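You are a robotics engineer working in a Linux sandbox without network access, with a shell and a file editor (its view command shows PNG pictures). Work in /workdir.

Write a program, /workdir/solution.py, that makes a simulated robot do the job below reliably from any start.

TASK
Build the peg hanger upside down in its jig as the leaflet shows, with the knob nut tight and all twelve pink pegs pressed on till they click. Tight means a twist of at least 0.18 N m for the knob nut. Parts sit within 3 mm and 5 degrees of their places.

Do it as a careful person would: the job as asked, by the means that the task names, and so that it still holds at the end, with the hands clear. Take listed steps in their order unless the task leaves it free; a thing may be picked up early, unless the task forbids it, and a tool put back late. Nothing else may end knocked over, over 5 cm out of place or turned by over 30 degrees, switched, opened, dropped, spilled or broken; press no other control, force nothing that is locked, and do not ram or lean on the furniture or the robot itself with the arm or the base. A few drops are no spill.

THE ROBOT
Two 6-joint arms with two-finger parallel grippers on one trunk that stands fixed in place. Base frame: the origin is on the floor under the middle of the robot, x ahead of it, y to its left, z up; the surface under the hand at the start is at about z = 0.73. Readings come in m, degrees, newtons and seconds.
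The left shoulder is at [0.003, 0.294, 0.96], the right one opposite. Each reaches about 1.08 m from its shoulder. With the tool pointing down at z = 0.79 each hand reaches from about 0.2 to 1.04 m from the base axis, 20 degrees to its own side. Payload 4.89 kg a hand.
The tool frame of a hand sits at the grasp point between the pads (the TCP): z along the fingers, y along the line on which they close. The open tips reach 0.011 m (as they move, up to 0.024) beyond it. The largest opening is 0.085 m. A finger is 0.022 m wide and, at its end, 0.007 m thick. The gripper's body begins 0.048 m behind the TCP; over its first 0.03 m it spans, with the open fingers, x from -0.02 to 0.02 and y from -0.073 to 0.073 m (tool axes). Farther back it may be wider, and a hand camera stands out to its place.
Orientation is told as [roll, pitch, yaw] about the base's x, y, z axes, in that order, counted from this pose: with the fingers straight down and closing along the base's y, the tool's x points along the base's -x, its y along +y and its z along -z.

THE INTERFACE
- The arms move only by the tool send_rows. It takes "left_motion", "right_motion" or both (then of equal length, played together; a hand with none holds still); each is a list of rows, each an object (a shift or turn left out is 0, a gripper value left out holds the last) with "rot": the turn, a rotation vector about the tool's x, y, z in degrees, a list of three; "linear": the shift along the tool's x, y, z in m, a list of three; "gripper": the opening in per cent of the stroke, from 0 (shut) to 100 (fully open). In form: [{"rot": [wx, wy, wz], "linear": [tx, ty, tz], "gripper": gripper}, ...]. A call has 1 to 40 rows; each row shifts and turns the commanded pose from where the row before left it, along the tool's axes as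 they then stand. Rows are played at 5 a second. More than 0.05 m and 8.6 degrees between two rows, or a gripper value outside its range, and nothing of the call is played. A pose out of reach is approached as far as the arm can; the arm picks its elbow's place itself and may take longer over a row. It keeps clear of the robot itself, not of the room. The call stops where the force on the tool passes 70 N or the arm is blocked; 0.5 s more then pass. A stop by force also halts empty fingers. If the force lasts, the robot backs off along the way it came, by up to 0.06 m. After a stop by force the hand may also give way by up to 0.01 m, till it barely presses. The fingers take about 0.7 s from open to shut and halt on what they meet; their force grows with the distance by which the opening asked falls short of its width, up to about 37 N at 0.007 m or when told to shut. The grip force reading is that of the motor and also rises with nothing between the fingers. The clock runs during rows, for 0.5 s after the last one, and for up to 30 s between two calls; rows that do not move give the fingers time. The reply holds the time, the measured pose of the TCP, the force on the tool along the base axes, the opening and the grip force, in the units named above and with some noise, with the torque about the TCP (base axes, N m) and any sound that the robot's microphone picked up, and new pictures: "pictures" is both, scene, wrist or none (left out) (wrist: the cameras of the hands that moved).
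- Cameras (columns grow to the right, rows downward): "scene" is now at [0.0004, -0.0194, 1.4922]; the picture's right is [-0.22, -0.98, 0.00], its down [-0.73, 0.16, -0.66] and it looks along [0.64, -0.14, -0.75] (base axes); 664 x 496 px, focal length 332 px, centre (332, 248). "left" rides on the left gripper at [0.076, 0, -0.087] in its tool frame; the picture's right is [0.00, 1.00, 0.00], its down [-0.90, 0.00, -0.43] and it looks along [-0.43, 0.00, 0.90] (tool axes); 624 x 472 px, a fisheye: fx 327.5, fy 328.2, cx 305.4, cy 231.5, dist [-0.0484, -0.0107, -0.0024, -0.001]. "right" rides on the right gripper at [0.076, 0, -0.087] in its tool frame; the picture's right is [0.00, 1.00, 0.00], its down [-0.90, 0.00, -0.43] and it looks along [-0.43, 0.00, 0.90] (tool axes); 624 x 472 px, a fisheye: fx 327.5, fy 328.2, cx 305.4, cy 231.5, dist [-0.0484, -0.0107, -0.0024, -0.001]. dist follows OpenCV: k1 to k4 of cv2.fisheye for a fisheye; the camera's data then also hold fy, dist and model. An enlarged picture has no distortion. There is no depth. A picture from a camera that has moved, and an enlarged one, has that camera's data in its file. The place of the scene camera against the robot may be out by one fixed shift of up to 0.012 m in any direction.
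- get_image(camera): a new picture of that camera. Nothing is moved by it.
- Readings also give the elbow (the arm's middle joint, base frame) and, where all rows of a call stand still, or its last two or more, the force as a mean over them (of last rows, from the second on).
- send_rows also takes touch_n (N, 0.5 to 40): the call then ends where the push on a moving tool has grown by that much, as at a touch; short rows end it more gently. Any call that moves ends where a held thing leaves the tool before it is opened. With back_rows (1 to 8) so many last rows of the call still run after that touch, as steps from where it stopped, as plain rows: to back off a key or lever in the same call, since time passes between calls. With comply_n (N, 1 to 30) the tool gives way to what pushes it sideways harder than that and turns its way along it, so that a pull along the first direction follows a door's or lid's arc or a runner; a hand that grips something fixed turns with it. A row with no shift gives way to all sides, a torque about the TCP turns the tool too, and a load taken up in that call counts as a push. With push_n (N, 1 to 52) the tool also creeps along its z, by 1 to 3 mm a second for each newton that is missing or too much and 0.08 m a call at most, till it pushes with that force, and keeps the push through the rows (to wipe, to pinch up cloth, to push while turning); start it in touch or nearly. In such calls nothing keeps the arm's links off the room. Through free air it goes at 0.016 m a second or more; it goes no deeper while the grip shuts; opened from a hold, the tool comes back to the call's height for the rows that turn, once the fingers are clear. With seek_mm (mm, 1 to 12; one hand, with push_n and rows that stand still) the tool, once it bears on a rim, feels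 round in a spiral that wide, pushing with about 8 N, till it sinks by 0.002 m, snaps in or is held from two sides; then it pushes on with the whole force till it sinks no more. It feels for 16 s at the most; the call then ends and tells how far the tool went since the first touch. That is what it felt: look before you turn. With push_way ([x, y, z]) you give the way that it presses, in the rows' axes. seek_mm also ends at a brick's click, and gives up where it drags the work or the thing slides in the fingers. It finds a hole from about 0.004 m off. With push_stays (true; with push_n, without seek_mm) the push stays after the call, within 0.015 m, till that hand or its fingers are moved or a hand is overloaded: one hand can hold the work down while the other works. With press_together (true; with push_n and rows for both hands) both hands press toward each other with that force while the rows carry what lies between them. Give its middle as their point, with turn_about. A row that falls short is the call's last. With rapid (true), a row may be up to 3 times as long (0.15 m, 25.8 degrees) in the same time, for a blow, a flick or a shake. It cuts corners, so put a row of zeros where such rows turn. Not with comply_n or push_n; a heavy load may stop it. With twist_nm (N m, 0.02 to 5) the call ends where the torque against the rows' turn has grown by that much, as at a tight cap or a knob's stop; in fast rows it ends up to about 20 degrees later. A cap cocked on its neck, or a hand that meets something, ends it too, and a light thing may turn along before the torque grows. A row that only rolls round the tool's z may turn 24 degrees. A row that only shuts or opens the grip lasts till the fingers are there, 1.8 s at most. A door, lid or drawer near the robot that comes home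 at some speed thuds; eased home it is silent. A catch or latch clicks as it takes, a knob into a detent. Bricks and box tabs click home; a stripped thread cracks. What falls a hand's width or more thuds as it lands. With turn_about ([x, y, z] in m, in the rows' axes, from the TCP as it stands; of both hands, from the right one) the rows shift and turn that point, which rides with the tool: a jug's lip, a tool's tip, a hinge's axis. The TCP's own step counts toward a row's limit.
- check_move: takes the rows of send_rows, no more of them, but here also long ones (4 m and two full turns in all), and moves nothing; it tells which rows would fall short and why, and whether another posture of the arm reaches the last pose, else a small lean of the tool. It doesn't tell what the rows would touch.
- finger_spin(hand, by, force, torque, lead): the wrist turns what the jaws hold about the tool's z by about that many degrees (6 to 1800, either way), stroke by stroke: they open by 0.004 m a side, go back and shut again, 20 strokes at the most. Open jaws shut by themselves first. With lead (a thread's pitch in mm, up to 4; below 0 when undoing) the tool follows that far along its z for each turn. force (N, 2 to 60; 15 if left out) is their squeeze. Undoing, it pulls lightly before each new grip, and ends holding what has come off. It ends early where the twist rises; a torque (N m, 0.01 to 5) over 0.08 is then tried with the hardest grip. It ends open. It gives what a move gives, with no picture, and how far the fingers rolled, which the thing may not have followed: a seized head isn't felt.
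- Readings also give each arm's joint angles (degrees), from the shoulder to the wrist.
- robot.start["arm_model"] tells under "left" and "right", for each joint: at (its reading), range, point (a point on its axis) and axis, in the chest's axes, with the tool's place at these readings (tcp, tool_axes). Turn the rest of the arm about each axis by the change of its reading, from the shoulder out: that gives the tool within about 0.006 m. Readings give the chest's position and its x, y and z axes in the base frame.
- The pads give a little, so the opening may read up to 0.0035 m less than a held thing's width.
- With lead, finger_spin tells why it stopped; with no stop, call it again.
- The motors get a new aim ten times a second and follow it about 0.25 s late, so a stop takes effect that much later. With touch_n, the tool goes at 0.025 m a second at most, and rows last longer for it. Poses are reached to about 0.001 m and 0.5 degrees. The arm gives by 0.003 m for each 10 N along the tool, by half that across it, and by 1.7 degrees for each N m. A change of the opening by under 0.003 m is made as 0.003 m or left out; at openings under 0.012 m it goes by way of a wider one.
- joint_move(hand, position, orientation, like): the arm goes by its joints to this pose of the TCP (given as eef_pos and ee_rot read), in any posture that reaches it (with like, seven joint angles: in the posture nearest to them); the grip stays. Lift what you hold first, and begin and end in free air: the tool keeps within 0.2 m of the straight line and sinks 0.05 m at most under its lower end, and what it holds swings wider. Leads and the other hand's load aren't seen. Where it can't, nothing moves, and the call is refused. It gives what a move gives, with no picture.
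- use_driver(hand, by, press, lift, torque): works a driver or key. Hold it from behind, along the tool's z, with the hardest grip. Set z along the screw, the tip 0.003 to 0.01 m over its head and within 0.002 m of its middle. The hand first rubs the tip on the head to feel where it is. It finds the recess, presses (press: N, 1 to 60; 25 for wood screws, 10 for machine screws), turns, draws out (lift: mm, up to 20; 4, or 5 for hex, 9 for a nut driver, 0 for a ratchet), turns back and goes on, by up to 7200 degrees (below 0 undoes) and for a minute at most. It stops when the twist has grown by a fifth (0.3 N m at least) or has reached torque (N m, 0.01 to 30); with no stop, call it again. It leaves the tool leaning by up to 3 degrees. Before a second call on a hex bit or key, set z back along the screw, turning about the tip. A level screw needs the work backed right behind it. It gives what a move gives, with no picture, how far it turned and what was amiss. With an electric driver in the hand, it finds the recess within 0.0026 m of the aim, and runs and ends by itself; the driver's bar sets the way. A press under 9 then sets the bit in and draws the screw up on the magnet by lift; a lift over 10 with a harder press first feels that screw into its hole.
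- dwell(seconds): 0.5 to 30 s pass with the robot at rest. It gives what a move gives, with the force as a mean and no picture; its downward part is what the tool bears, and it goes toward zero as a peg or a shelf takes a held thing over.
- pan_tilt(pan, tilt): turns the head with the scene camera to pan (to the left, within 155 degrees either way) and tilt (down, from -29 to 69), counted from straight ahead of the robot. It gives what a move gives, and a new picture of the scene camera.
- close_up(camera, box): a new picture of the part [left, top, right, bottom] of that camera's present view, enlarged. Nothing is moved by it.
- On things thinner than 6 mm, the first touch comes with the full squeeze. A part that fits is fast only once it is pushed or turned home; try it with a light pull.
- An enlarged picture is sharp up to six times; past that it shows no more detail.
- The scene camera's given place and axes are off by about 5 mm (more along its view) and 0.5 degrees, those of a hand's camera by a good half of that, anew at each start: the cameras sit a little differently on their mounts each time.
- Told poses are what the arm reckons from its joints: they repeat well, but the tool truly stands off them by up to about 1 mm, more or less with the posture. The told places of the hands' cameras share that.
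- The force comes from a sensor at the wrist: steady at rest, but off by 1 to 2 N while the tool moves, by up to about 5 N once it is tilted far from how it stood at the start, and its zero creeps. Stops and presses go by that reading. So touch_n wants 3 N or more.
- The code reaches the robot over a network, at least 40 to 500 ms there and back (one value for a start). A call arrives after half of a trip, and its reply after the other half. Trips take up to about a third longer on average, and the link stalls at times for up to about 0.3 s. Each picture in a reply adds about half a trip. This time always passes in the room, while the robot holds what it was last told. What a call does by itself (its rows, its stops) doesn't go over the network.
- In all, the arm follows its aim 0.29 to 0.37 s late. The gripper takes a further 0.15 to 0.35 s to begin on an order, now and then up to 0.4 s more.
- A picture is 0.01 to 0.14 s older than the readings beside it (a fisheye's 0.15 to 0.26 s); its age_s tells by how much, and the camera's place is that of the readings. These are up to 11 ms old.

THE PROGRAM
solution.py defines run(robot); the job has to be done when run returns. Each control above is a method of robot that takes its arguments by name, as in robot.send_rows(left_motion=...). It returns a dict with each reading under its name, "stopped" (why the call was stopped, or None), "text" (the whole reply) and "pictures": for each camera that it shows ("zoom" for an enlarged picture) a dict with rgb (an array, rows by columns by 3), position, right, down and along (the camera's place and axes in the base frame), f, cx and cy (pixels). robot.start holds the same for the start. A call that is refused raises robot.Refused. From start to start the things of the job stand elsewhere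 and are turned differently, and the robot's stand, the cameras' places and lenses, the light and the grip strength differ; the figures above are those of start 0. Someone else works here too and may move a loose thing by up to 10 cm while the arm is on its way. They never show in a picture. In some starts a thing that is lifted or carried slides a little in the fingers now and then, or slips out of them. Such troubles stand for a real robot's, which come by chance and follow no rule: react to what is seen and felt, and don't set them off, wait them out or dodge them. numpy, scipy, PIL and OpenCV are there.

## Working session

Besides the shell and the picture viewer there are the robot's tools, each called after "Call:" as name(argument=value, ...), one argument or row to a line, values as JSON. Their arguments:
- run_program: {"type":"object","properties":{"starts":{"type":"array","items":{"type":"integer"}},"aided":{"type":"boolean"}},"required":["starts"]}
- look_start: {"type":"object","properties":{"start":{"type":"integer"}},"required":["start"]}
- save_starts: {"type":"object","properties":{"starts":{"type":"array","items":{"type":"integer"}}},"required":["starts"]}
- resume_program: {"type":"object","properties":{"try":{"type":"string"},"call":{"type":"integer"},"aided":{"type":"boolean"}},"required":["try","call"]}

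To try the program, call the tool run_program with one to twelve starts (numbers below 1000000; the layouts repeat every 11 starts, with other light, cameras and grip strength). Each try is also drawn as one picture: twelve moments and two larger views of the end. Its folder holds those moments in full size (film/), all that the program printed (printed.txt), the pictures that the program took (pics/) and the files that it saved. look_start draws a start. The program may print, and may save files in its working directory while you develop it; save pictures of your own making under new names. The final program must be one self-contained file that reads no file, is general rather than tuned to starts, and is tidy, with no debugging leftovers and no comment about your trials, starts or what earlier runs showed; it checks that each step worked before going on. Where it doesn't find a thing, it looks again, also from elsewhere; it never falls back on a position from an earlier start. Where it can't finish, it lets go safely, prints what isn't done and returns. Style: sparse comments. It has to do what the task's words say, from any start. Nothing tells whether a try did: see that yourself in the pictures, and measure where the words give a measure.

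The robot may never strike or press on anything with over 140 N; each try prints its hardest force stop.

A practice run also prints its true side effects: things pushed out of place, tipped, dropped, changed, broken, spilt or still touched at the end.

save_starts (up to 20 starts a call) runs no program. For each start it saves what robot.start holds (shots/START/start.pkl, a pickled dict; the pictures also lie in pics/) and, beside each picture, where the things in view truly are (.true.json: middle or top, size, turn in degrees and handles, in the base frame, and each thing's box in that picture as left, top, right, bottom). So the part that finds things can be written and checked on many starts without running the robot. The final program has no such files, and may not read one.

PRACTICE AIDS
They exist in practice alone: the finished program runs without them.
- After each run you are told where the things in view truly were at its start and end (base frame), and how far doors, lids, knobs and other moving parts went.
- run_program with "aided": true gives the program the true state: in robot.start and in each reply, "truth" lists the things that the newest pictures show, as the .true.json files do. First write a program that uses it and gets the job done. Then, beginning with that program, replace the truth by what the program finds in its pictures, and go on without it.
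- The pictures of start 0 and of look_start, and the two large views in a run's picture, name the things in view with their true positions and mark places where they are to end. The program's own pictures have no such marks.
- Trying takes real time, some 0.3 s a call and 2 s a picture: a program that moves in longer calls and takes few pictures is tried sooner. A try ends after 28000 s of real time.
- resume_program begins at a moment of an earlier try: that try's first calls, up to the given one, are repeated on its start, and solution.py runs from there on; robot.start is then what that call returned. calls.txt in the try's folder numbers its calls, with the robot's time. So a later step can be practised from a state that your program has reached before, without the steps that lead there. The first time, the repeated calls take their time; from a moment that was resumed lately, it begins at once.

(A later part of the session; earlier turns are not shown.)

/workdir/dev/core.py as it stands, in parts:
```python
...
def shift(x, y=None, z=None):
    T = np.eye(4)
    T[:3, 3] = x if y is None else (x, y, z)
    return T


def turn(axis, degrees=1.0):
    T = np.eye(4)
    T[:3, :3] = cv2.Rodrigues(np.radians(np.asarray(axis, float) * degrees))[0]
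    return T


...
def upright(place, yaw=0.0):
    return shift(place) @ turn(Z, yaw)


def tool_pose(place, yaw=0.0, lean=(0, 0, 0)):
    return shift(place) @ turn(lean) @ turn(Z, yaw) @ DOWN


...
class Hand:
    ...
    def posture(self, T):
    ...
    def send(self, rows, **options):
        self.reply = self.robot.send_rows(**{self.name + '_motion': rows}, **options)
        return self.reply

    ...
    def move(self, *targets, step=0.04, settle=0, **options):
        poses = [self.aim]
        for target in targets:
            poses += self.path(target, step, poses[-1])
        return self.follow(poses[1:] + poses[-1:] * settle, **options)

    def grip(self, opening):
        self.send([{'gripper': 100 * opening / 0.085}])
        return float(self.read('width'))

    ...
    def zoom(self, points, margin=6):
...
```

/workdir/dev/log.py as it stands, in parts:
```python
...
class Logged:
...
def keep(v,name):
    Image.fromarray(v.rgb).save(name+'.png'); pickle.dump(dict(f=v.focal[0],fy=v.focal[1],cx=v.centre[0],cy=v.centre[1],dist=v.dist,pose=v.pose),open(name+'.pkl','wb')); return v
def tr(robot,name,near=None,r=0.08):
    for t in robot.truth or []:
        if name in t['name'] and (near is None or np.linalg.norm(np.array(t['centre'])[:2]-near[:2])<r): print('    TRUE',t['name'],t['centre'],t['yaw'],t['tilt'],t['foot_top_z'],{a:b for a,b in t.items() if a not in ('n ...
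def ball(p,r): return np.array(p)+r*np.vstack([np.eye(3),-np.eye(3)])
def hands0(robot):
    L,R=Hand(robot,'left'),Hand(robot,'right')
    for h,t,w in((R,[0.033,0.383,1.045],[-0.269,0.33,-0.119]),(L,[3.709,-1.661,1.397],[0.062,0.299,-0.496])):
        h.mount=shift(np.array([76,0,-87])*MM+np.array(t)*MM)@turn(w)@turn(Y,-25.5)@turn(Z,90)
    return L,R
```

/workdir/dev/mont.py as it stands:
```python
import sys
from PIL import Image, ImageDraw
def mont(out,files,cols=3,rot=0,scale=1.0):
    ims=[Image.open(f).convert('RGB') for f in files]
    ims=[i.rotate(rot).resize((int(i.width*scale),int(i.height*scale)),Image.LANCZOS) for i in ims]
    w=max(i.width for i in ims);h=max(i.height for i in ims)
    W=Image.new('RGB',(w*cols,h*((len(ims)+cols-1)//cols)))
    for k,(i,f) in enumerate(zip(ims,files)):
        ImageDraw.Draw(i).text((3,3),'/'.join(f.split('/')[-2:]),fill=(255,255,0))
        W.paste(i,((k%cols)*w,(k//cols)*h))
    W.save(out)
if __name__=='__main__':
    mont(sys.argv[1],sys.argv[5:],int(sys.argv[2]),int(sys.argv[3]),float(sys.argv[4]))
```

Call:
run_program(
  starts=[0],
  aided=true,
)

```text
start 0: the program ran to its end; ended at 154 s after 78 calls; force stops 1, the hardest at 70 N; side effects: none; picture: runs/008_start0/film.png
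truly, at the start (base frame, m): hanger arm middle [0.394, 0.041, 0.739], turned -21.0 degrees; hanger arm middle [0.423, 0.141, 0.739], turned -8.0 degrees; hanger arm middle [0.435, 0.232, 0.739], turned 15.0 degrees; hanger arm middle [0.573, 0.032, 0.739], turned 8.0 degrees; hanger arm middle [0.686, 0.133, 0.739], turned 23.0 degrees; hanger arm middle [0.641, 0.224, 0.739], turned 19.0 degrees; hub cover middle [0.371, -0.33, 0.738], turned -73.0 degrees; knob nut middle [0.374, -0.518, 0.738], turned -118.0 degrees; hanger peg middle [0.5, -0.343, 0.771], turned -90.0 degrees; hanger peg middle [0.5, -0.389, 0.771], turned -90.0 degrees; hanger peg middle [0.5, -0.435, 0.771], turned -90.0 degrees; hanger peg middle [0.5, -0.481, 0.771], turned -90.0 degrees; hanger peg middle [0.57, -0.343, 0.771], turned -90.0 degrees; hanger peg middle [0.57, -0.389, 0.771], turned -90.0 degrees; hanger peg middle [0.57, -0.435, 0.771], turned -90.0 degrees; hanger peg middle [0.57, -0.481, 0.771], turned -90.0 degrees
truly, at the end (base frame, m): hanger arm middle [0.521, -0.225, 0.819], turned -90.0 degrees; hanger arm middle [0.594, -0.182, 0.819], turned -30.0 degrees; hanger arm middle [0.447, -0.182, 0.819], turned -150.0 degrees; hanger arm middle [0.573, 0.032, 0.739], turned 8.0 degrees; hanger arm middle [0.446, -0.097, 0.819], turned 150.0 degrees; hanger arm middle [0.52, -0.054, 0.819], turned 90.0 degrees; hub cover middle [0.52, -0.139, 0.83], turned -67.0 degrees; knob nut middle [0.374, -0.518, 0.738], turned -118.0 degrees; hanger peg middle [0.5, -0.343, 0.771], turned -90.0 degrees; hanger peg middle [0.5, -0.389, 0.771], turned -90.0 degrees; hanger peg middle [0.5, -0.435, 0.771], turned -90.0 degrees; hanger peg middle [0.5, -0.481, 0.771], turned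 -90.0 degrees; hanger peg middle [0.57, -0.343, 0.771], turned -90.0 degrees; hanger peg middle [0.57, -0.389, 0.771], turned -90.0 degrees; hanger peg middle [0.57, -0.435, 0.771], turned -90.0 degrees; hanger peg middle [0.57, -0.481, 0.771], turned -90.0 degrees
0.5196, -0.0547, 0.8534] [0.0, 0.3, 90.0] F [0.25, 0.25, -0.39] T [-0.06, -0.02, 0.01] w 0.0158 36.5  
{'pan': np.float64(-34.13204476547265), 'roll': np.float64(-124.1324095464968), 'span': np.float64(0.5625413993534254), 'forearm': array([0.512 , 0.1136, 1.0951]), 'fold': np.float64(90.24832363693183)} [ 34.1  32.    0.   93.1 125.2  89.8 124.1]
    TRUE hanger arm [0.52, -0.054, 0.836] 90.0 0 [0.826, 0.845] 
#62 l 10 {'touch_n': 4} t 126.1 [0.5198, -0.055, 0.8369] [0.0, 0.2, 90.0] F [0.1, 0.2, 1.0] T [0.0, 0.0, 0.01] w 0.0158 36.6 STOP ["stopped in row 10 (left hand): the force on the tool changed by as much as was asked; the commanded pose now lies on the row's line, as far along as the tool got"]
#63 l 3  t 127.6 [0.5198, -0.0549, 0.8369] [0.0, 0.2, 90.0] F [0.2, 0.28, 0.49] T [0.01, 0.0, 0.02] w 0.0158 36.7  
#64 l 1  t 129.0 [0.5198, -0.0549, 0.837] [0.0, 0.2, 90.0] F [0.21, 0.38, 0.21] T [-0.05, -0.01, 0.01] w 0.03 0.1  
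#65 l 4  t 130.7 [0.5196, -0.0548, 0.9072] [0.0, 0.2, 90.0] F [-0.39, 0.51, -0.09] T [-0.08, -0.04, -0.02] w 0.03 0.1  
    TRUE hanger arm [0.52, -0.055, 0.819] 90.0 0 [0.81, 0.828] 
#67 l 11  t 134.2 [0.4496, 0.1994, 1.0007] [0.3, 0.1, 0.2] F [0.5, -0.1, -0.4] T [0.03, 0.04, -0.01] w 0.03 0.1  
#68 r 13  t 137.7 [0.3695, -0.3295, 0.8092] [0.1, 0.1, 0.0] F [0.57, -0.69, 0.0] T [0.05, -0.03, 0.0] w 0.0502 0.0  
#70 r 4  t 139.8 [0.3701, -0.3297, 0.7591] [0.0, -0.1, 0.0] F [0.5, -0.6, -0.1] T [0.08, 0.07, 0.01] w 0.0502 0.0  
#71 r 1  t 141.5 [0.37, -0.3297, 0.7592] [0.0, -0.2, 0.0] F [0.28, -0.77, 0.07] T [0.09, 0.05, 0.0] w 0.0304 37.0  
#72 r 14  t 145.1 [0.5198, -0.1396, 0.8849] [-0.1, -0.2, 0.0] F [0.23, -0.42, -0.18] T [0.1, -0.03, 0.01] w 0.0304 36.7  
    TRUE hub cover [0.521, -0.14, 0.865] -73.0 0 [0.856, 0.873] 
#74 r 19 {'touch_n': 4} t 148.8 [0.5199, -0.1398, 0.8664] [-0.1, -0.1, 0.0] F [0.2, -0.9, 0.1] T [0.13, 0.0, 0.02] w 0.0297 36.5 STOP ["stopped in row 13 (right hand): the force on the tool changed by as much as was asked; the commanded pose now lies on the row's line, as far along as the tool got"]
#75 r 3  t 150.2 [0.5199, -0.1398, 0.8664] [-0.1, -0.2, 0.0] F [0.12, -0.72, -0.21] T [0.13, 0.02, 0.02] w 0.0297 37.2  
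#76 r 1  t 151.8 [0.5199, -0.1398, 0.8665] [-0.1, -0.2, 0.0] F [0.15, -0.73, 0.03] T [0.13, 0.01, 0.03] w 0.0495 0.0  
#77 r 4  t 153.5 [0.5186, -0.1394, 0.9208] [-0.1, -0.2, 0.0] F [-0.2, -0.36, -0.19] T [0.04, 0.0, 0.0] w 0.0495 0.0  
    TRUE hub cover [0.52, -0.139, 0.83] -67.0 0 [0.822, 0.839]
```

```bash
cd /workdir; R=$(ls -d runs/* | tail -1); echo $R; grep -v "^{'pan" $R/printed.txt | head -52 | cut -c1-330
```

```text
runs/008_start0
#1 l 12  t 3.2 [0.3935, 0.0407, 0.806] [-0.2, 0.1, -21.1] F [0.37, 0.04, 0.16] T [-0.01, 0.02, 0.01] w 0.036 0.0  
#3 l 4  t 5.4 [0.3936, 0.0414, 0.7569] [0.4, -0.3, -21.1] F [-0.1, 0.3, 0.6] T [-0.03, 0.0, 0.02] w 0.036 0.0  
#4 l 1  t 6.8 [0.3937, 0.0415, 0.757] [0.4, -0.3, -21.1] F [0.01, 0.31, 0.56] T [-0.03, 0.03, 0.02] w 0.0158 37.1  
#5 l 17  t 11.1 [0.5204, -0.225, 0.853] [0.0, 0.3, -89.9] F [0.18, 0.09, -0.21] T [-0.04, 0.03, 0.02] w 0.0158 36.8  
    TRUE hanger arm [0.521, -0.225, 0.834] -90.0 1 [0.824, 0.844] 
#7 l 10 {'touch_n': 4} t 14.1 [0.5201, -0.2245, 0.8392] [0.0, 0.1, -90.0] F [0.3, 0.5, 0.8] T [-0.15, 0.05, 0.01] w 0.0158 36.2 STOP ["stopped in row 10 (left hand): the force on the tool changed by as much as was asked; the commanded pose now lies on the row's line, as far along as the tool got"]
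#8 l 3  t 15.6 [0.5203, -0.2245, 0.8391] [-0.2, 0.0, -90.1] F [-1.75, 1.08, 0.78] T [-0.12, 0.12, -0.05] w 0.0158 36.9  
#9 l 1  t 17.0 [0.5209, -0.2247, 0.8388] [-0.2, 0.0, -90.1] F [-0.59, 0.7, 0.29] T [-0.09, 0.0, 0.01] w 0.03 0.0  
#10 l 4  t 18.6 [0.5201, -0.2246, 0.9071] [-0.2, 0.0, -90.1] F [-0.03, 0.36, -0.15] T [-0.04, 0.02, -0.02] w 0.03 0.0  
    TRUE hanger arm [0.521, -0.225, 0.819] -90.0 0 [0.81, 0.828] 
#12 l 15  t 22.9 [0.421, 0.1404, 0.8054] [0.0, -0.4, -7.7] F [0.59, 0.27, -0.26] T [-0.02, 0.05, 0.0] w 0.036 0.0  
#14 l 4  t 25.0 [0.4224, 0.1402, 0.7555] [0.1, 0.0, -8.1] F [-0.2, -0.1, -0.2] T [0.02, -0.04, 0.01] w 0.036 0.1  
#15 l 1  t 26.7 [0.4223, 0.1402, 0.7555] [0.1, 0.2, -8.2] F [0.07, 0.55, 0.34] T [-0.04, -0.01, 0.01] w 0.0158 36.8  
#16 l 18  t 31.1 [0.594, -0.1824, 0.8537] [0.1, -0.2, -29.7] F [0.2, 0.29, -0.31] T [-0.05, 0.07, 0.02] w 0.0158 36.0  
    TRUE hanger arm [0.595, -0.182, 0.837] -30.0 0 [0.828, 0.846] 
#18 l 10 {'touch_n': 4} t 34.4 [0.5937, -0.1827, 0.8356] [0.1, 0.0, -29.8] F [0.5, -0.2, 3.2] T [0.01, 0.18, -0.02] w 0.0158 36.7  
#19 l 3  t 35.9 [0.5937, -0.1827, 0.8356] [0.0, 0.0, -29.8] F [0.68, -0.25, 3.04] T [0.03, 0.2, -0.02] w 0.0158 36.9  
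#20 l 1  t 37.3 [0.5937, -0.1827, 0.8343] [0.1, 0.0, -29.8] F [0.44, 0.28, 1.29] T [-0.06, 0.06, 0.01] w 0.03 0.1  
#21 l 4  t 38.9 [0.5936, -0.1818, 0.9074] [0.0, 0.0, -29.8] F [-0.14, 0.53, -0.19] T [-0.04, 0.03, -0.02] w 0.03 0.0  
    TRUE hanger arm [0.594, -0.182, 0.819] -30.0 0 [0.81, 0.828] 
#23 l 17  t 43.6 [0.4357, 0.2322, 0.8063] [-0.1, 0.0, 14.9] F [0.59, 0.29, -0.26] T [-0.06, 0.02, 0.0] w 0.036 0.1  
#25 l 4  t 45.8 [0.4356, 0.2323, 0.7567] [-0.1, 0.0, 14.9] F [0.0, 0.2, 0.3] T [-0.02, 0.0, 0.01] w 0.036 0.0  
#26 l 1  t 47.4 [0.4355, 0.2323, 0.7567] [-0.1, 0.0, 14.9] F [0.05, 0.21, 0.29] T [-0.01, -0.06, 0.0] w 0.0158 36.5  
#27 l 28  t 53.8 [0.4466, -0.1825, 0.8534] [0.0, 0.0, -149.9] F [0.14, -0.15, -0.23] T [-0.03, 0.01, 0.01] w 0.0158 37.2  
    TRUE hanger arm [0.448, -0.182, 0.836] -150.0 0 [0.827, 0.845] 
#29 l 10 {'touch_n': 4} t 57.4 [0.4464, -0.1824, 0.8365] [0.0, 0.1, -149.9] F [0.4, 0.2, 0.7] T [-0.03, -0.01, -0.01] w 0.0158 36.3 STOP ["stopped in row 10 (left hand): the force on the tool changed by as much as was asked; the commanded pose now lies on the row's line, as far along as the tool got"]
#30 l 3  t 58.9 [0.4465, -0.1824, 0.8366] [0.0, 0.0, -149.9] F [0.16, 0.41, 0.43] T [0.0, -0.04, 0.02] w 0.0158 36.8  
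#31 l 1  t 60.3 [0.4465, -0.1824, 0.8366] [0.0, 0.0, -149.9] F [0.16, 0.47, 0.18] T [-0.1, 0.05, 0.01] w 0.03 0.2  
#32 l 4  t 61.9 [0.4462, -0.1822, 0.9069] [0.0, 0.0, -149.9] F [0.17, 0.34, -0.41] T [-0.1, 0.03, -0.01] w 0.03 0.0  
    TRUE hanger arm [0.448, -0.182, 0.819] -150.0 0 [0.81, 0.828] 
#34 l 25  t 68.8 [0.575, 0.0233, 0.8235] [-2.7, -0.2, 7.6] F [-3.99, -11.41, 37.26] T [-1.14, 0.15, 0.07] w 0.0413 14.2  
#36 l 4  t 70.6 [0.5773, 0.0329, 0.7991] [-1.1, -0.1, 7.9] F [1.0, 7.7, 2.0] T [-0.19, 0.05, 0.03] w 0.0347 0.0 STOP ['stopped in row 4 (left hand): the force on the tool passed its limit at 70 N (the readings are from after the stop); the commanded pose is now the measured one']
#37 l 1  t 72.3 [0.5774, 0.031, 0.7995] [-0.9, 0.0, 8.0] F [0.47, 4.61, 0.1] T [-0.01, 0.06, -0.01] w 0.0 28.8  
#38 l 11  t 75.3 [0.5929, -0.0998, 0.8529] [0.2, -0.1, 29.9] F [0.36, -0.03, -0.19] T [0.0, 0.01, 0.02] w 0.0 28.7  
#40 l 10 {'touch_n': 4} t 78.6 [0.5927, -0.0979, 0.8338] [0.2, -0.1, 29.9] F [0.2, 0.4, 0.5] T [-0.05, 0.02, 0.03] w 0.0 28.8  
#41 l 3  t 80.1 [0.5927, -0.0979, 0.8339] [0.2, -0.1, 29.9] F [0.17, 0.15, 0.51] T [-0.01, -0.01, 0.03] w 0.0 29.3  
#42 l 1  t 81.7 [0.5927, -0.0979, 0.8338] [0.2, -0.1, 29.9] F [0.09, 0.09, 0.42] T [0.01, 0.0, 0.02] w 0.03 0.0  
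#43 l 4  t 83.4 [0.5926, -0.0976, 0.9073] [0.1, -0.1, 29.9] F [-0.46, 0.34, -0.09] T [-0.01, -0.05, -0.01] w 0.03 0.0  
#45 l 12  t 87.0 [0.6849, 0.133, 0.8065] [-0.2, 0.2, 23.2] F [0.52, 0.09, -0.08] T [0.0, 0.02, 0.02] w 0.036 0.0  
#47 l 4  t 89.1 [0.685, 0.1329, 0.7561] [-0.2, 0.2, 23.2] F [0.2, 0.2, 0.0] T [-0.03, 0.02, 0.01] w 0.036 0.0  
#48 l 1  t 90.8 [0.685, 0.1329, 0.7561] [0.2, -0.1, 23.2] F [0.21, 0.06, 0.29] T [0.01, 0.03, 0.0] w 0.0158 36.4  
#49 l 37  t 99.0 [0.4459, -0.0977, 0.8524] [0.0, -0.1, 150.0] F [0.07, -0.01, -0.28] T [-0.02, -0.02, 0.02] w 0.0158 36.8  
    TRUE hanger arm [0.446, -0.097, 0.833] 150.0 1 [0.823, 0.842] 
#51 l 10 {'touch_n': 4} t 102.2 [0.4458, -0.0976, 0.8386] [0.0, -0.5, 150.0] F [0.1, 0.3, 0.5] T [-0.03, 0.01, 0.0] w 0.0158 36.8 STOP ["stopped in row 10 (left hand): the force on the tool changed by as much as was asked; the commanded pose now lies on the row's line, as far along as the tool got"]
#52 l 3  t 103.6 [0.4456, -0.0976, 0.839] [-0.2, -0.1, 150.0] F [0.21, 0.33, 1.14] T [-0.02, 0.1, 0.01] w 0.0158 36.0  
#53 l 1  t 105.1 [0.4456, -0.0976, 0.839] [-0.1, -0.1, 150.0] F [0.19, 0.3, 0.56] T [-0.03, 0.02, 0.01] w 0.03 0.0  
#54 l 4  t 106.7 [0.4456, -0.0977, 0.9068] [-0.3, 0.3, 150.0] F [-0.18, 0.57, -0.19] T [-0.04, 0.01, -0.02] w 0.03 0.0  
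    TRUE hanger arm [0.446, -0.097, 0.819] 150.0 0 [0.81, 0.828] 
#56 l 33  t 114.6 [0.6398, 0.224, 0.8055] [0.0, 0.1, 19.0] F [0.44, 0.35, -0.42] T [-0.04, -0.02, 0.01] w 0.036 0.0  
#58 l 4  t 116.7 [0.6398, 0.2239, 0.7569] [0.0, 0.1, 19.0] F [0.1, 0.5, -0.2] T [-0.07, 0.02, 0.01] w 0.036 0.1  
#59 l 1  t 118.4 [0.6398, 0.2239, 0.757] [0.0, 0.1, 19.0] F [0.09, 0.36, -0.03] T [-0.06, 0.01, 0.01] w 0.0158 36.8  
#60 l 17  t 122.6 [0.5196, -0.0547, 0.8534] [0.0, 0.3, 90.0] F [0.25, 0.25, -0.39] T [-0.06, -0.02, 0.01] w 0.0158 36.5  
```

```bash
cd /workdir; cat > dev/e7.py <<'EOF'
def run(robot):
    robot=Logged(robot);L,R=hands0(robot)
    up=lambda T,d:shift(0,0,d)@T
    H=np.array([.51917,-.13975,.8093]);o=np.array([-.0008,.0004,-.0007])
    N=np.array([.374,-.518,.73])+o
    best=None
    for yaw in (2,62,122):
        for l in range(0,36,5):
            T=tool_pose(N+[0,0,.009],yaw)@turn(Y,l)@shift(0,0,-.0225+(.0075-.011*np.sin(np.radians(l)))/np.cos(np.radians(l)))
            p=R.posture(T)
            if p['forearm'][1]>-.515 and p['span']>.16:
                print(yaw,l,p)
                if best is None or l<best[0]: best=(l,T,yaw)
                break
    G=best[1]
    R.move(tool_pose([.45,-.38,.93],best[2]),shift(0.03,.05,.11)@G,up(G,.04),opening=.05,settle=2);keep(R.zoom(ball(N+[0,0,.01],.03)),'nut0')
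    R.move(G,step=.01);R.grip(0);keep(R.zoom(ball(N+[0,0,.01],.03)),'nut1')
    S=np.array([.40,-.40,.73])+o;M=upright(S,-best[2])@shift(-N)
    R.move(up(G,.015),up(M@G,.015));R.move(up(M@G,-.002),step=.003,touch_n=4);R.grip(.05);R.move(up(M@G,.04))
    G=tool_pose(S+[0,0,.0265],0)
    R.move(up(G,.04),settle=2);keep(R.zoom(ball(S+[0,0,.01],.03)),'nut2');tr(robot,'nut')
    R.move(G,step=.01);R.grip(0)
    P=tool_pose(H+[0,0,.041+.0265],0)
    R.move(shift(.02,.02,.15)@G,up(P,.025),up(P,.005),settle=2);keep(R.zoom(ball(H+[0,0,.05],.03)),'nut3');tr(robot,'nut')
    L.move(tool_pose([.52,.10,.93],-90,[-50,0,0]),opening=.085,settle=2)
    keep(L.zoom(ball(H+[0,0,.05],.03)),'nut3l')
    R.move(up(P,-.012),step=.001,touch_n=4);R.send([{}]*3)
    keep(L.zoom(ball(H+[0,0,.05],.03)),'nut4l');tr(robot,'nut')
    for i in range(3):
        r=R.reply=robot.finger_spin(hand='right',by=(360,1800,1800)[i],lead=1.25,torque=0.25)
        keep(L.zoom(ball(H+[0,0,.05],.03)),f'nut5l{i}');tr(robot,'nut')
    R.aim=R.pose;R.samples=1
    R.move(up(R.aim,.05))
    for w in (.03,.05):
        R.move(tool_pose(H+[0,0,.08],90),opening=w,settle=3);keep(L.zoom(ball(H+[0,0,.16],.12)),f'grip_f{w}')
    R.move(tool_pose(H+[0,0,.08],0),settle=2);keep(L.zoom(ball(H+[0,0,.16],.12)),f'grip_s')
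EOF
cat dev/core.py dev/log.py dev/e7.py > solution.py
```

```text
(no output)
```

Call:
resume_program(
  try="008_start0",
  call=78,
  aided=true,
)

```text
start 0: the program ran to its end; ended at 211 s after 33 calls; force stops 1, the hardest at 70 N; side effects: none; picture: runs/009_start0/film.png
truly, at the start (base frame, m): hanger arm middle [0.394, 0.041, 0.739], turned -21.0 degrees; hanger arm middle [0.423, 0.141, 0.739], turned -8.0 degrees; hanger arm middle [0.435, 0.232, 0.739], turned 15.0 degrees; hanger arm middle [0.573, 0.032, 0.739], turned 8.0 degrees; hanger arm middle [0.686, 0.133, 0.739], turned 23.0 degrees; hanger arm middle [0.641, 0.224, 0.739], turned 19.0 degrees; hub cover middle [0.371, -0.33, 0.738], turned -73.0 degrees; knob nut middle [0.374, -0.518, 0.738], turned -118.0 degrees; hanger peg middle [0.5, -0.343, 0.771], turned -90.0 degrees; hanger peg middle [0.5, -0.389, 0.771], turned -90.0 degrees; hanger peg middle [0.5, -0.435, 0.771], turned -90.0 degrees; hanger peg middle [0.5, -0.481, 0.771], turned -90.0 degrees; hanger peg middle [0.57, -0.343, 0.771], turned -90.0 degrees; hanger peg middle [0.57, -0.389, 0.771], turned -90.0 degrees; hanger peg middle [0.57, -0.435, 0.771], turned -90.0 degrees; hanger peg middle [0.57, -0.481, 0.771], turned -90.0 degrees
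truly, at the end (base frame, m): hanger arm middle [0.521, -0.225, 0.819], turned -90.0 degrees; hanger arm middle [0.594, -0.182, 0.819], turned -30.0 degrees; hanger arm middle [0.447, -0.182, 0.819], turned -150.0 degrees; hanger arm middle [0.573, 0.032, 0.739], turned 8.0 degrees; hanger arm middle [0.446, -0.097, 0.819], turned 150.0 degrees; hanger arm middle [0.52, -0.054, 0.819], turned 90.0 degrees; hub cover middle [0.52, -0.139, 0.83], turned -67.0 degrees; knob nut middle [0.387, -0.446, 0.738], turned 158.0 degrees; hanger peg middle [0.5, -0.343, 0.771], turned -90.0 degrees; hanger peg middle [0.5, -0.389, 0.771], turned -90.0 degrees; hanger peg middle [0.5, -0.435, 0.771], turned -90.0 degrees; hanger peg middle [0.5, -0.481, 0.771], turned -90.0 degrees; hanger peg middle [0.57, -0.343, 0.771], turned -90.0 degrees; hanger peg middle [0.57, -0.389, 0.771], turned -90.0 degrees; hanger peg middle [0.57, -0.435, 0.771], turned -90.0 degrees; hanger peg middle [0.57, -0.481, 0.771], turned -90.0 degrees
.746] 
#12 r 5  t 175.1 [0.4012, -0.3999, 0.7576] [-0.1, -0.3, 0.0] F [1.6, -0.6, 5.0] T [0.0, 0.07, 0.04] w 0.0515 0.7  
#13 r 1  t 176.7 [0.3992, -0.3997, 0.7559] [0.3, -0.1, 0.0] F [0.92, -0.49, 1.43] T [0.1, 0.02, 0.01] w 0.0 21.5  
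#14 r 14  t 180.3 [0.5196, -0.1396, 0.8822] [0.3, -0.1, 0.1] F [0.48, -0.46, -0.09] T [0.11, 0.02, 0.0] w 0.0 20.9  
    TRUE knob nut [0.387, -0.446, 0.738] 158.0 0 [0.73, 0.746] 
#16 l 19  t 185.5 [0.5197, 0.1, 0.9304] [0.2, -50.2, -90.2] F [-1.82, 3.48, 0.39] T [-0.3, -0.16, 0.19] w 0.0851 0.0  
#18 r 18 {'touch_n': 4} t 189.2 [0.5195, -0.1398, 0.8737] [0.3, -0.1, 0.0] F [0.4, -0.4, 0.3] T [0.06, 0.01, 0.03] w 0.0 21.7 STOP ["stopped in row 12 (right hand): the force on the tool changed by as much as was asked; the commanded pose now lies on the row's line, as far along as the tool got"]
#19 r 3  t 190.6 [0.5195, -0.1398, 0.8737] [0.3, -0.1, 0.0] F [0.14, -0.5, 0.09] T [0.05, 0.01, 0.02] w 0.0 21.5  
    TRUE knob nut [0.387, -0.446, 0.738] 158.0 0 [0.73, 0.746] 
#21 r finger_spin {'hand': 'right', 'by': 360, 'lead': 1.25, 'torque': 0.25} t 193.5 [0.5195, -0.1398, 0.8737] [0.3, -0.1, 0.0] F [0.09, -0.46, 0.02] T [0.04, -0.01, 0.03] w 0.0 21.0 STOP ['fingers rolled: 0.0', 'strokes: 0', 'stopped: the jaws are shut, and hold nothing']
    TRUE knob nut [0.387, -0.446, 0.738] 158.0 0 [0.73, 0.746] 
#23 r finger_spin {'hand': 'right', 'by': 1800, 'lead': 1.25, 'torque': 0.25} t 196.4 [0.5195, -0.1398, 0.8737] [0.3, -0.1, 0.0] F [0.03, -0.44, 0.01] T [0.08, -0.01, 0.03] w 0.0 21.3 STOP ['fingers rolled: 0.0', 'strokes: 0', 'stopped: the jaws are shut, and hold nothing']
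    TRUE knob nut [0.387, -0.446, 0.738] 158.0 0 [0.73, 0.746] 
#25 r finger_spin {'hand': 'right', 'by': 1800, 'lead': 1.25, 'torque': 0.25} t 199.2 [0.5195, -0.1398, 0.8737] [0.3, -0.1, 0.0] F [0.04, -0.36, 0.01] T [0.03, 0.01, 0.02] w 0.0 21.4 STOP ['fingers rolled: 0.0', 'strokes: 0', 'stopped: the jaws are shut, and hold nothing']
    TRUE knob nut [0.387, -0.446, 0.738] 158.0 0 [0.73, 0.746] 
#27 r 2  t 201.0 [0.5185, -0.1396, 0.924] [0.3, -0.1, 0.0] F [0.2, -0.1, -0.5] T [0.02, 0.02, 0.01] w 0.0 21.7  
#28 r 14  t 204.6 [0.5196, -0.1398, 0.8887] [0.1, 0.3, 90.1] F [0.28, -0.48, -0.16] T [0.07, 0.02, 0.02] w 0.03 0.1  
#30 r 4  t 206.8 [0.5196, -0.1398, 0.8887] [0.1, 0.3, 90.1] F [0.19, -0.57, -0.22] T [0.08, -0.01, 0.03] w 0.0502 0.0  
#32 r 13  t 210.8 [0.5195, -0.1398, 0.8888] [0.0, 0.1, -0.1] F [0.44, -0.38, -0.17] T [0.08, 0.07, 0.01] w 0.0502 0.2
```

```bash
cd /workdir; R=$(ls -d runs/* | tail -1); echo $R; head -18 $R/printed.txt | cut -c1-260; python3 dev/mont.py v/a.png 4 180 0.75 $R/nut{0,1,3,3l,4l,5l0,5l1,5l2}.png $R/grip*.png
```

```text
runs/009_start0
62 25 {'pan': np.float64(-21.546829094491073), 'roll': np.float64(-82.88623307670359), 'span': np.float64(0.24057514550505277), 'forearm': array([ 0.283 , -0.508 ,  0.9804]), 'fold': np.float64(114.83083563517094)}
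#1 r 17  t 158.0 [0.3767, -0.5102, 0.7965] [0.3, 24.9, 61.9] F [1.15, -1.51, -0.12] T [0.11, 0.16, -0.1] w 0.0495 0.1  
#3 r 5  t 160.4 [0.3769, -0.5108, 0.7553] [-0.2, 25.3, 62.1] F [1.0, -1.4, 0.1] T [0.17, 0.13, -0.09] w 0.0495 0.0  
#4 r 1  t 162.7 [0.3768, -0.5107, 0.7554] [-0.2, 25.3, 62.1] F [0.92, -1.4, 0.46] T [0.18, 0.1, -0.09] w 0.0337 37.1  
#6 r 12  t 166.0 [0.4019, -0.4198, 0.7711] [0.4, 23.1, 11.2] F [0.6, -1.1, -1.0] T [0.13, 0.12, -0.09] w 0.0 27.9 STOP ['stopped in row 11 (right hand): the held thing left the tool; the commanded pose is now the measured one']
#7 r 10 {'touch_n': 4} t 167.8 [0.4038, -0.4141, 0.766] [0.2, 23.8, 7.2] F [0.7, -0.4, -0.4] T [0.07, 0.13, -0.06] w 0.0 27.2 STOP ["stopped in row 5 (right hand): the force on the tool changed by as much as was asked; the commanded pose now lies on the row's 
#8 r 1  t 169.4 [0.4033, -0.4136, 0.7659] [0.2, 23.8, 6.7] F [0.86, -0.67, -0.43] T [0.13, 0.19, -0.09] w 0.0502 0.0  
#9 r 2  t 170.6 [0.4067, -0.3993, 0.7957] [-0.1, 25.1, -0.6] F [0.4, -0.9, -1.7] T [0.12, 0.16, -0.09] w 0.0502 0.0  
#10 r 6  t 172.7 [0.3991, -0.3993, 0.7963] [0.2, -0.2, -0.1] F [0.69, -0.76, -0.24] T [0.1, 0.08, 0.0] w 0.0502 0.1  
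    TRUE knob nut [0.381, -0.439, 0.738] 144.0 0 [0.73, 0.746] 
#12 r 5  t 175.1 [0.4012, -0.3999, 0.7576] [-0.1, -0.3, 0.0] F [1.6, -0.6, 5.0] T [0.0, 0.07, 0.04] w 0.0515 0.7  
#13 r 1  t 176.7 [0.3992, -0.3997, 0.7559] [0.3, -0.1, 0.0] F [0.92, -0.49, 1.43] T [0.1, 0.02, 0.01] w 0.0 21.5  
#14 r 14  t 180.3 [0.5196, -0.1396, 0.8822] [0.3, -0.1, 0.1] F [0.48, -0.46, -0.09] T [0.11, 0.02, 0.0] w 0.0 20.9  
    TRUE knob nut [0.387, -0.446, 0.738] 158.0 0 [0.73, 0.746] 
#16 l 19  t 185.5 [0.5197, 0.1, 0.9304] [0.2, -50.2, -90.2] F [-1.82, 3.48, 0.39] T [-0.3, -0.16, 0.19] w 0.0851 0.0  
#18 r 18 {'touch_n': 4} t 189.2 [0.5195, -0.1398, 0.8737] [0.3, -0.1, 0.0] F [0.4, -0.4, 0.3] T [0.06, 0.01, 0.03] w 0.0 21.7 STOP ["stopped in row 12 (right hand): the force on the tool changed by as much as was asked; the commanded pose now lies on the row's
#19 r 3  t 190.6 [0.5195, -0.1398, 0.8737] [0.3, -0.1, 0.0] F [0.14, -0.5, 0.09] T [0.05, 0.01, 0.02] w 0.0 21.5  
    TRUE knob nut [0.387, -0.446, 0.738] 158.0 0 [0.73, 0.746] 
```

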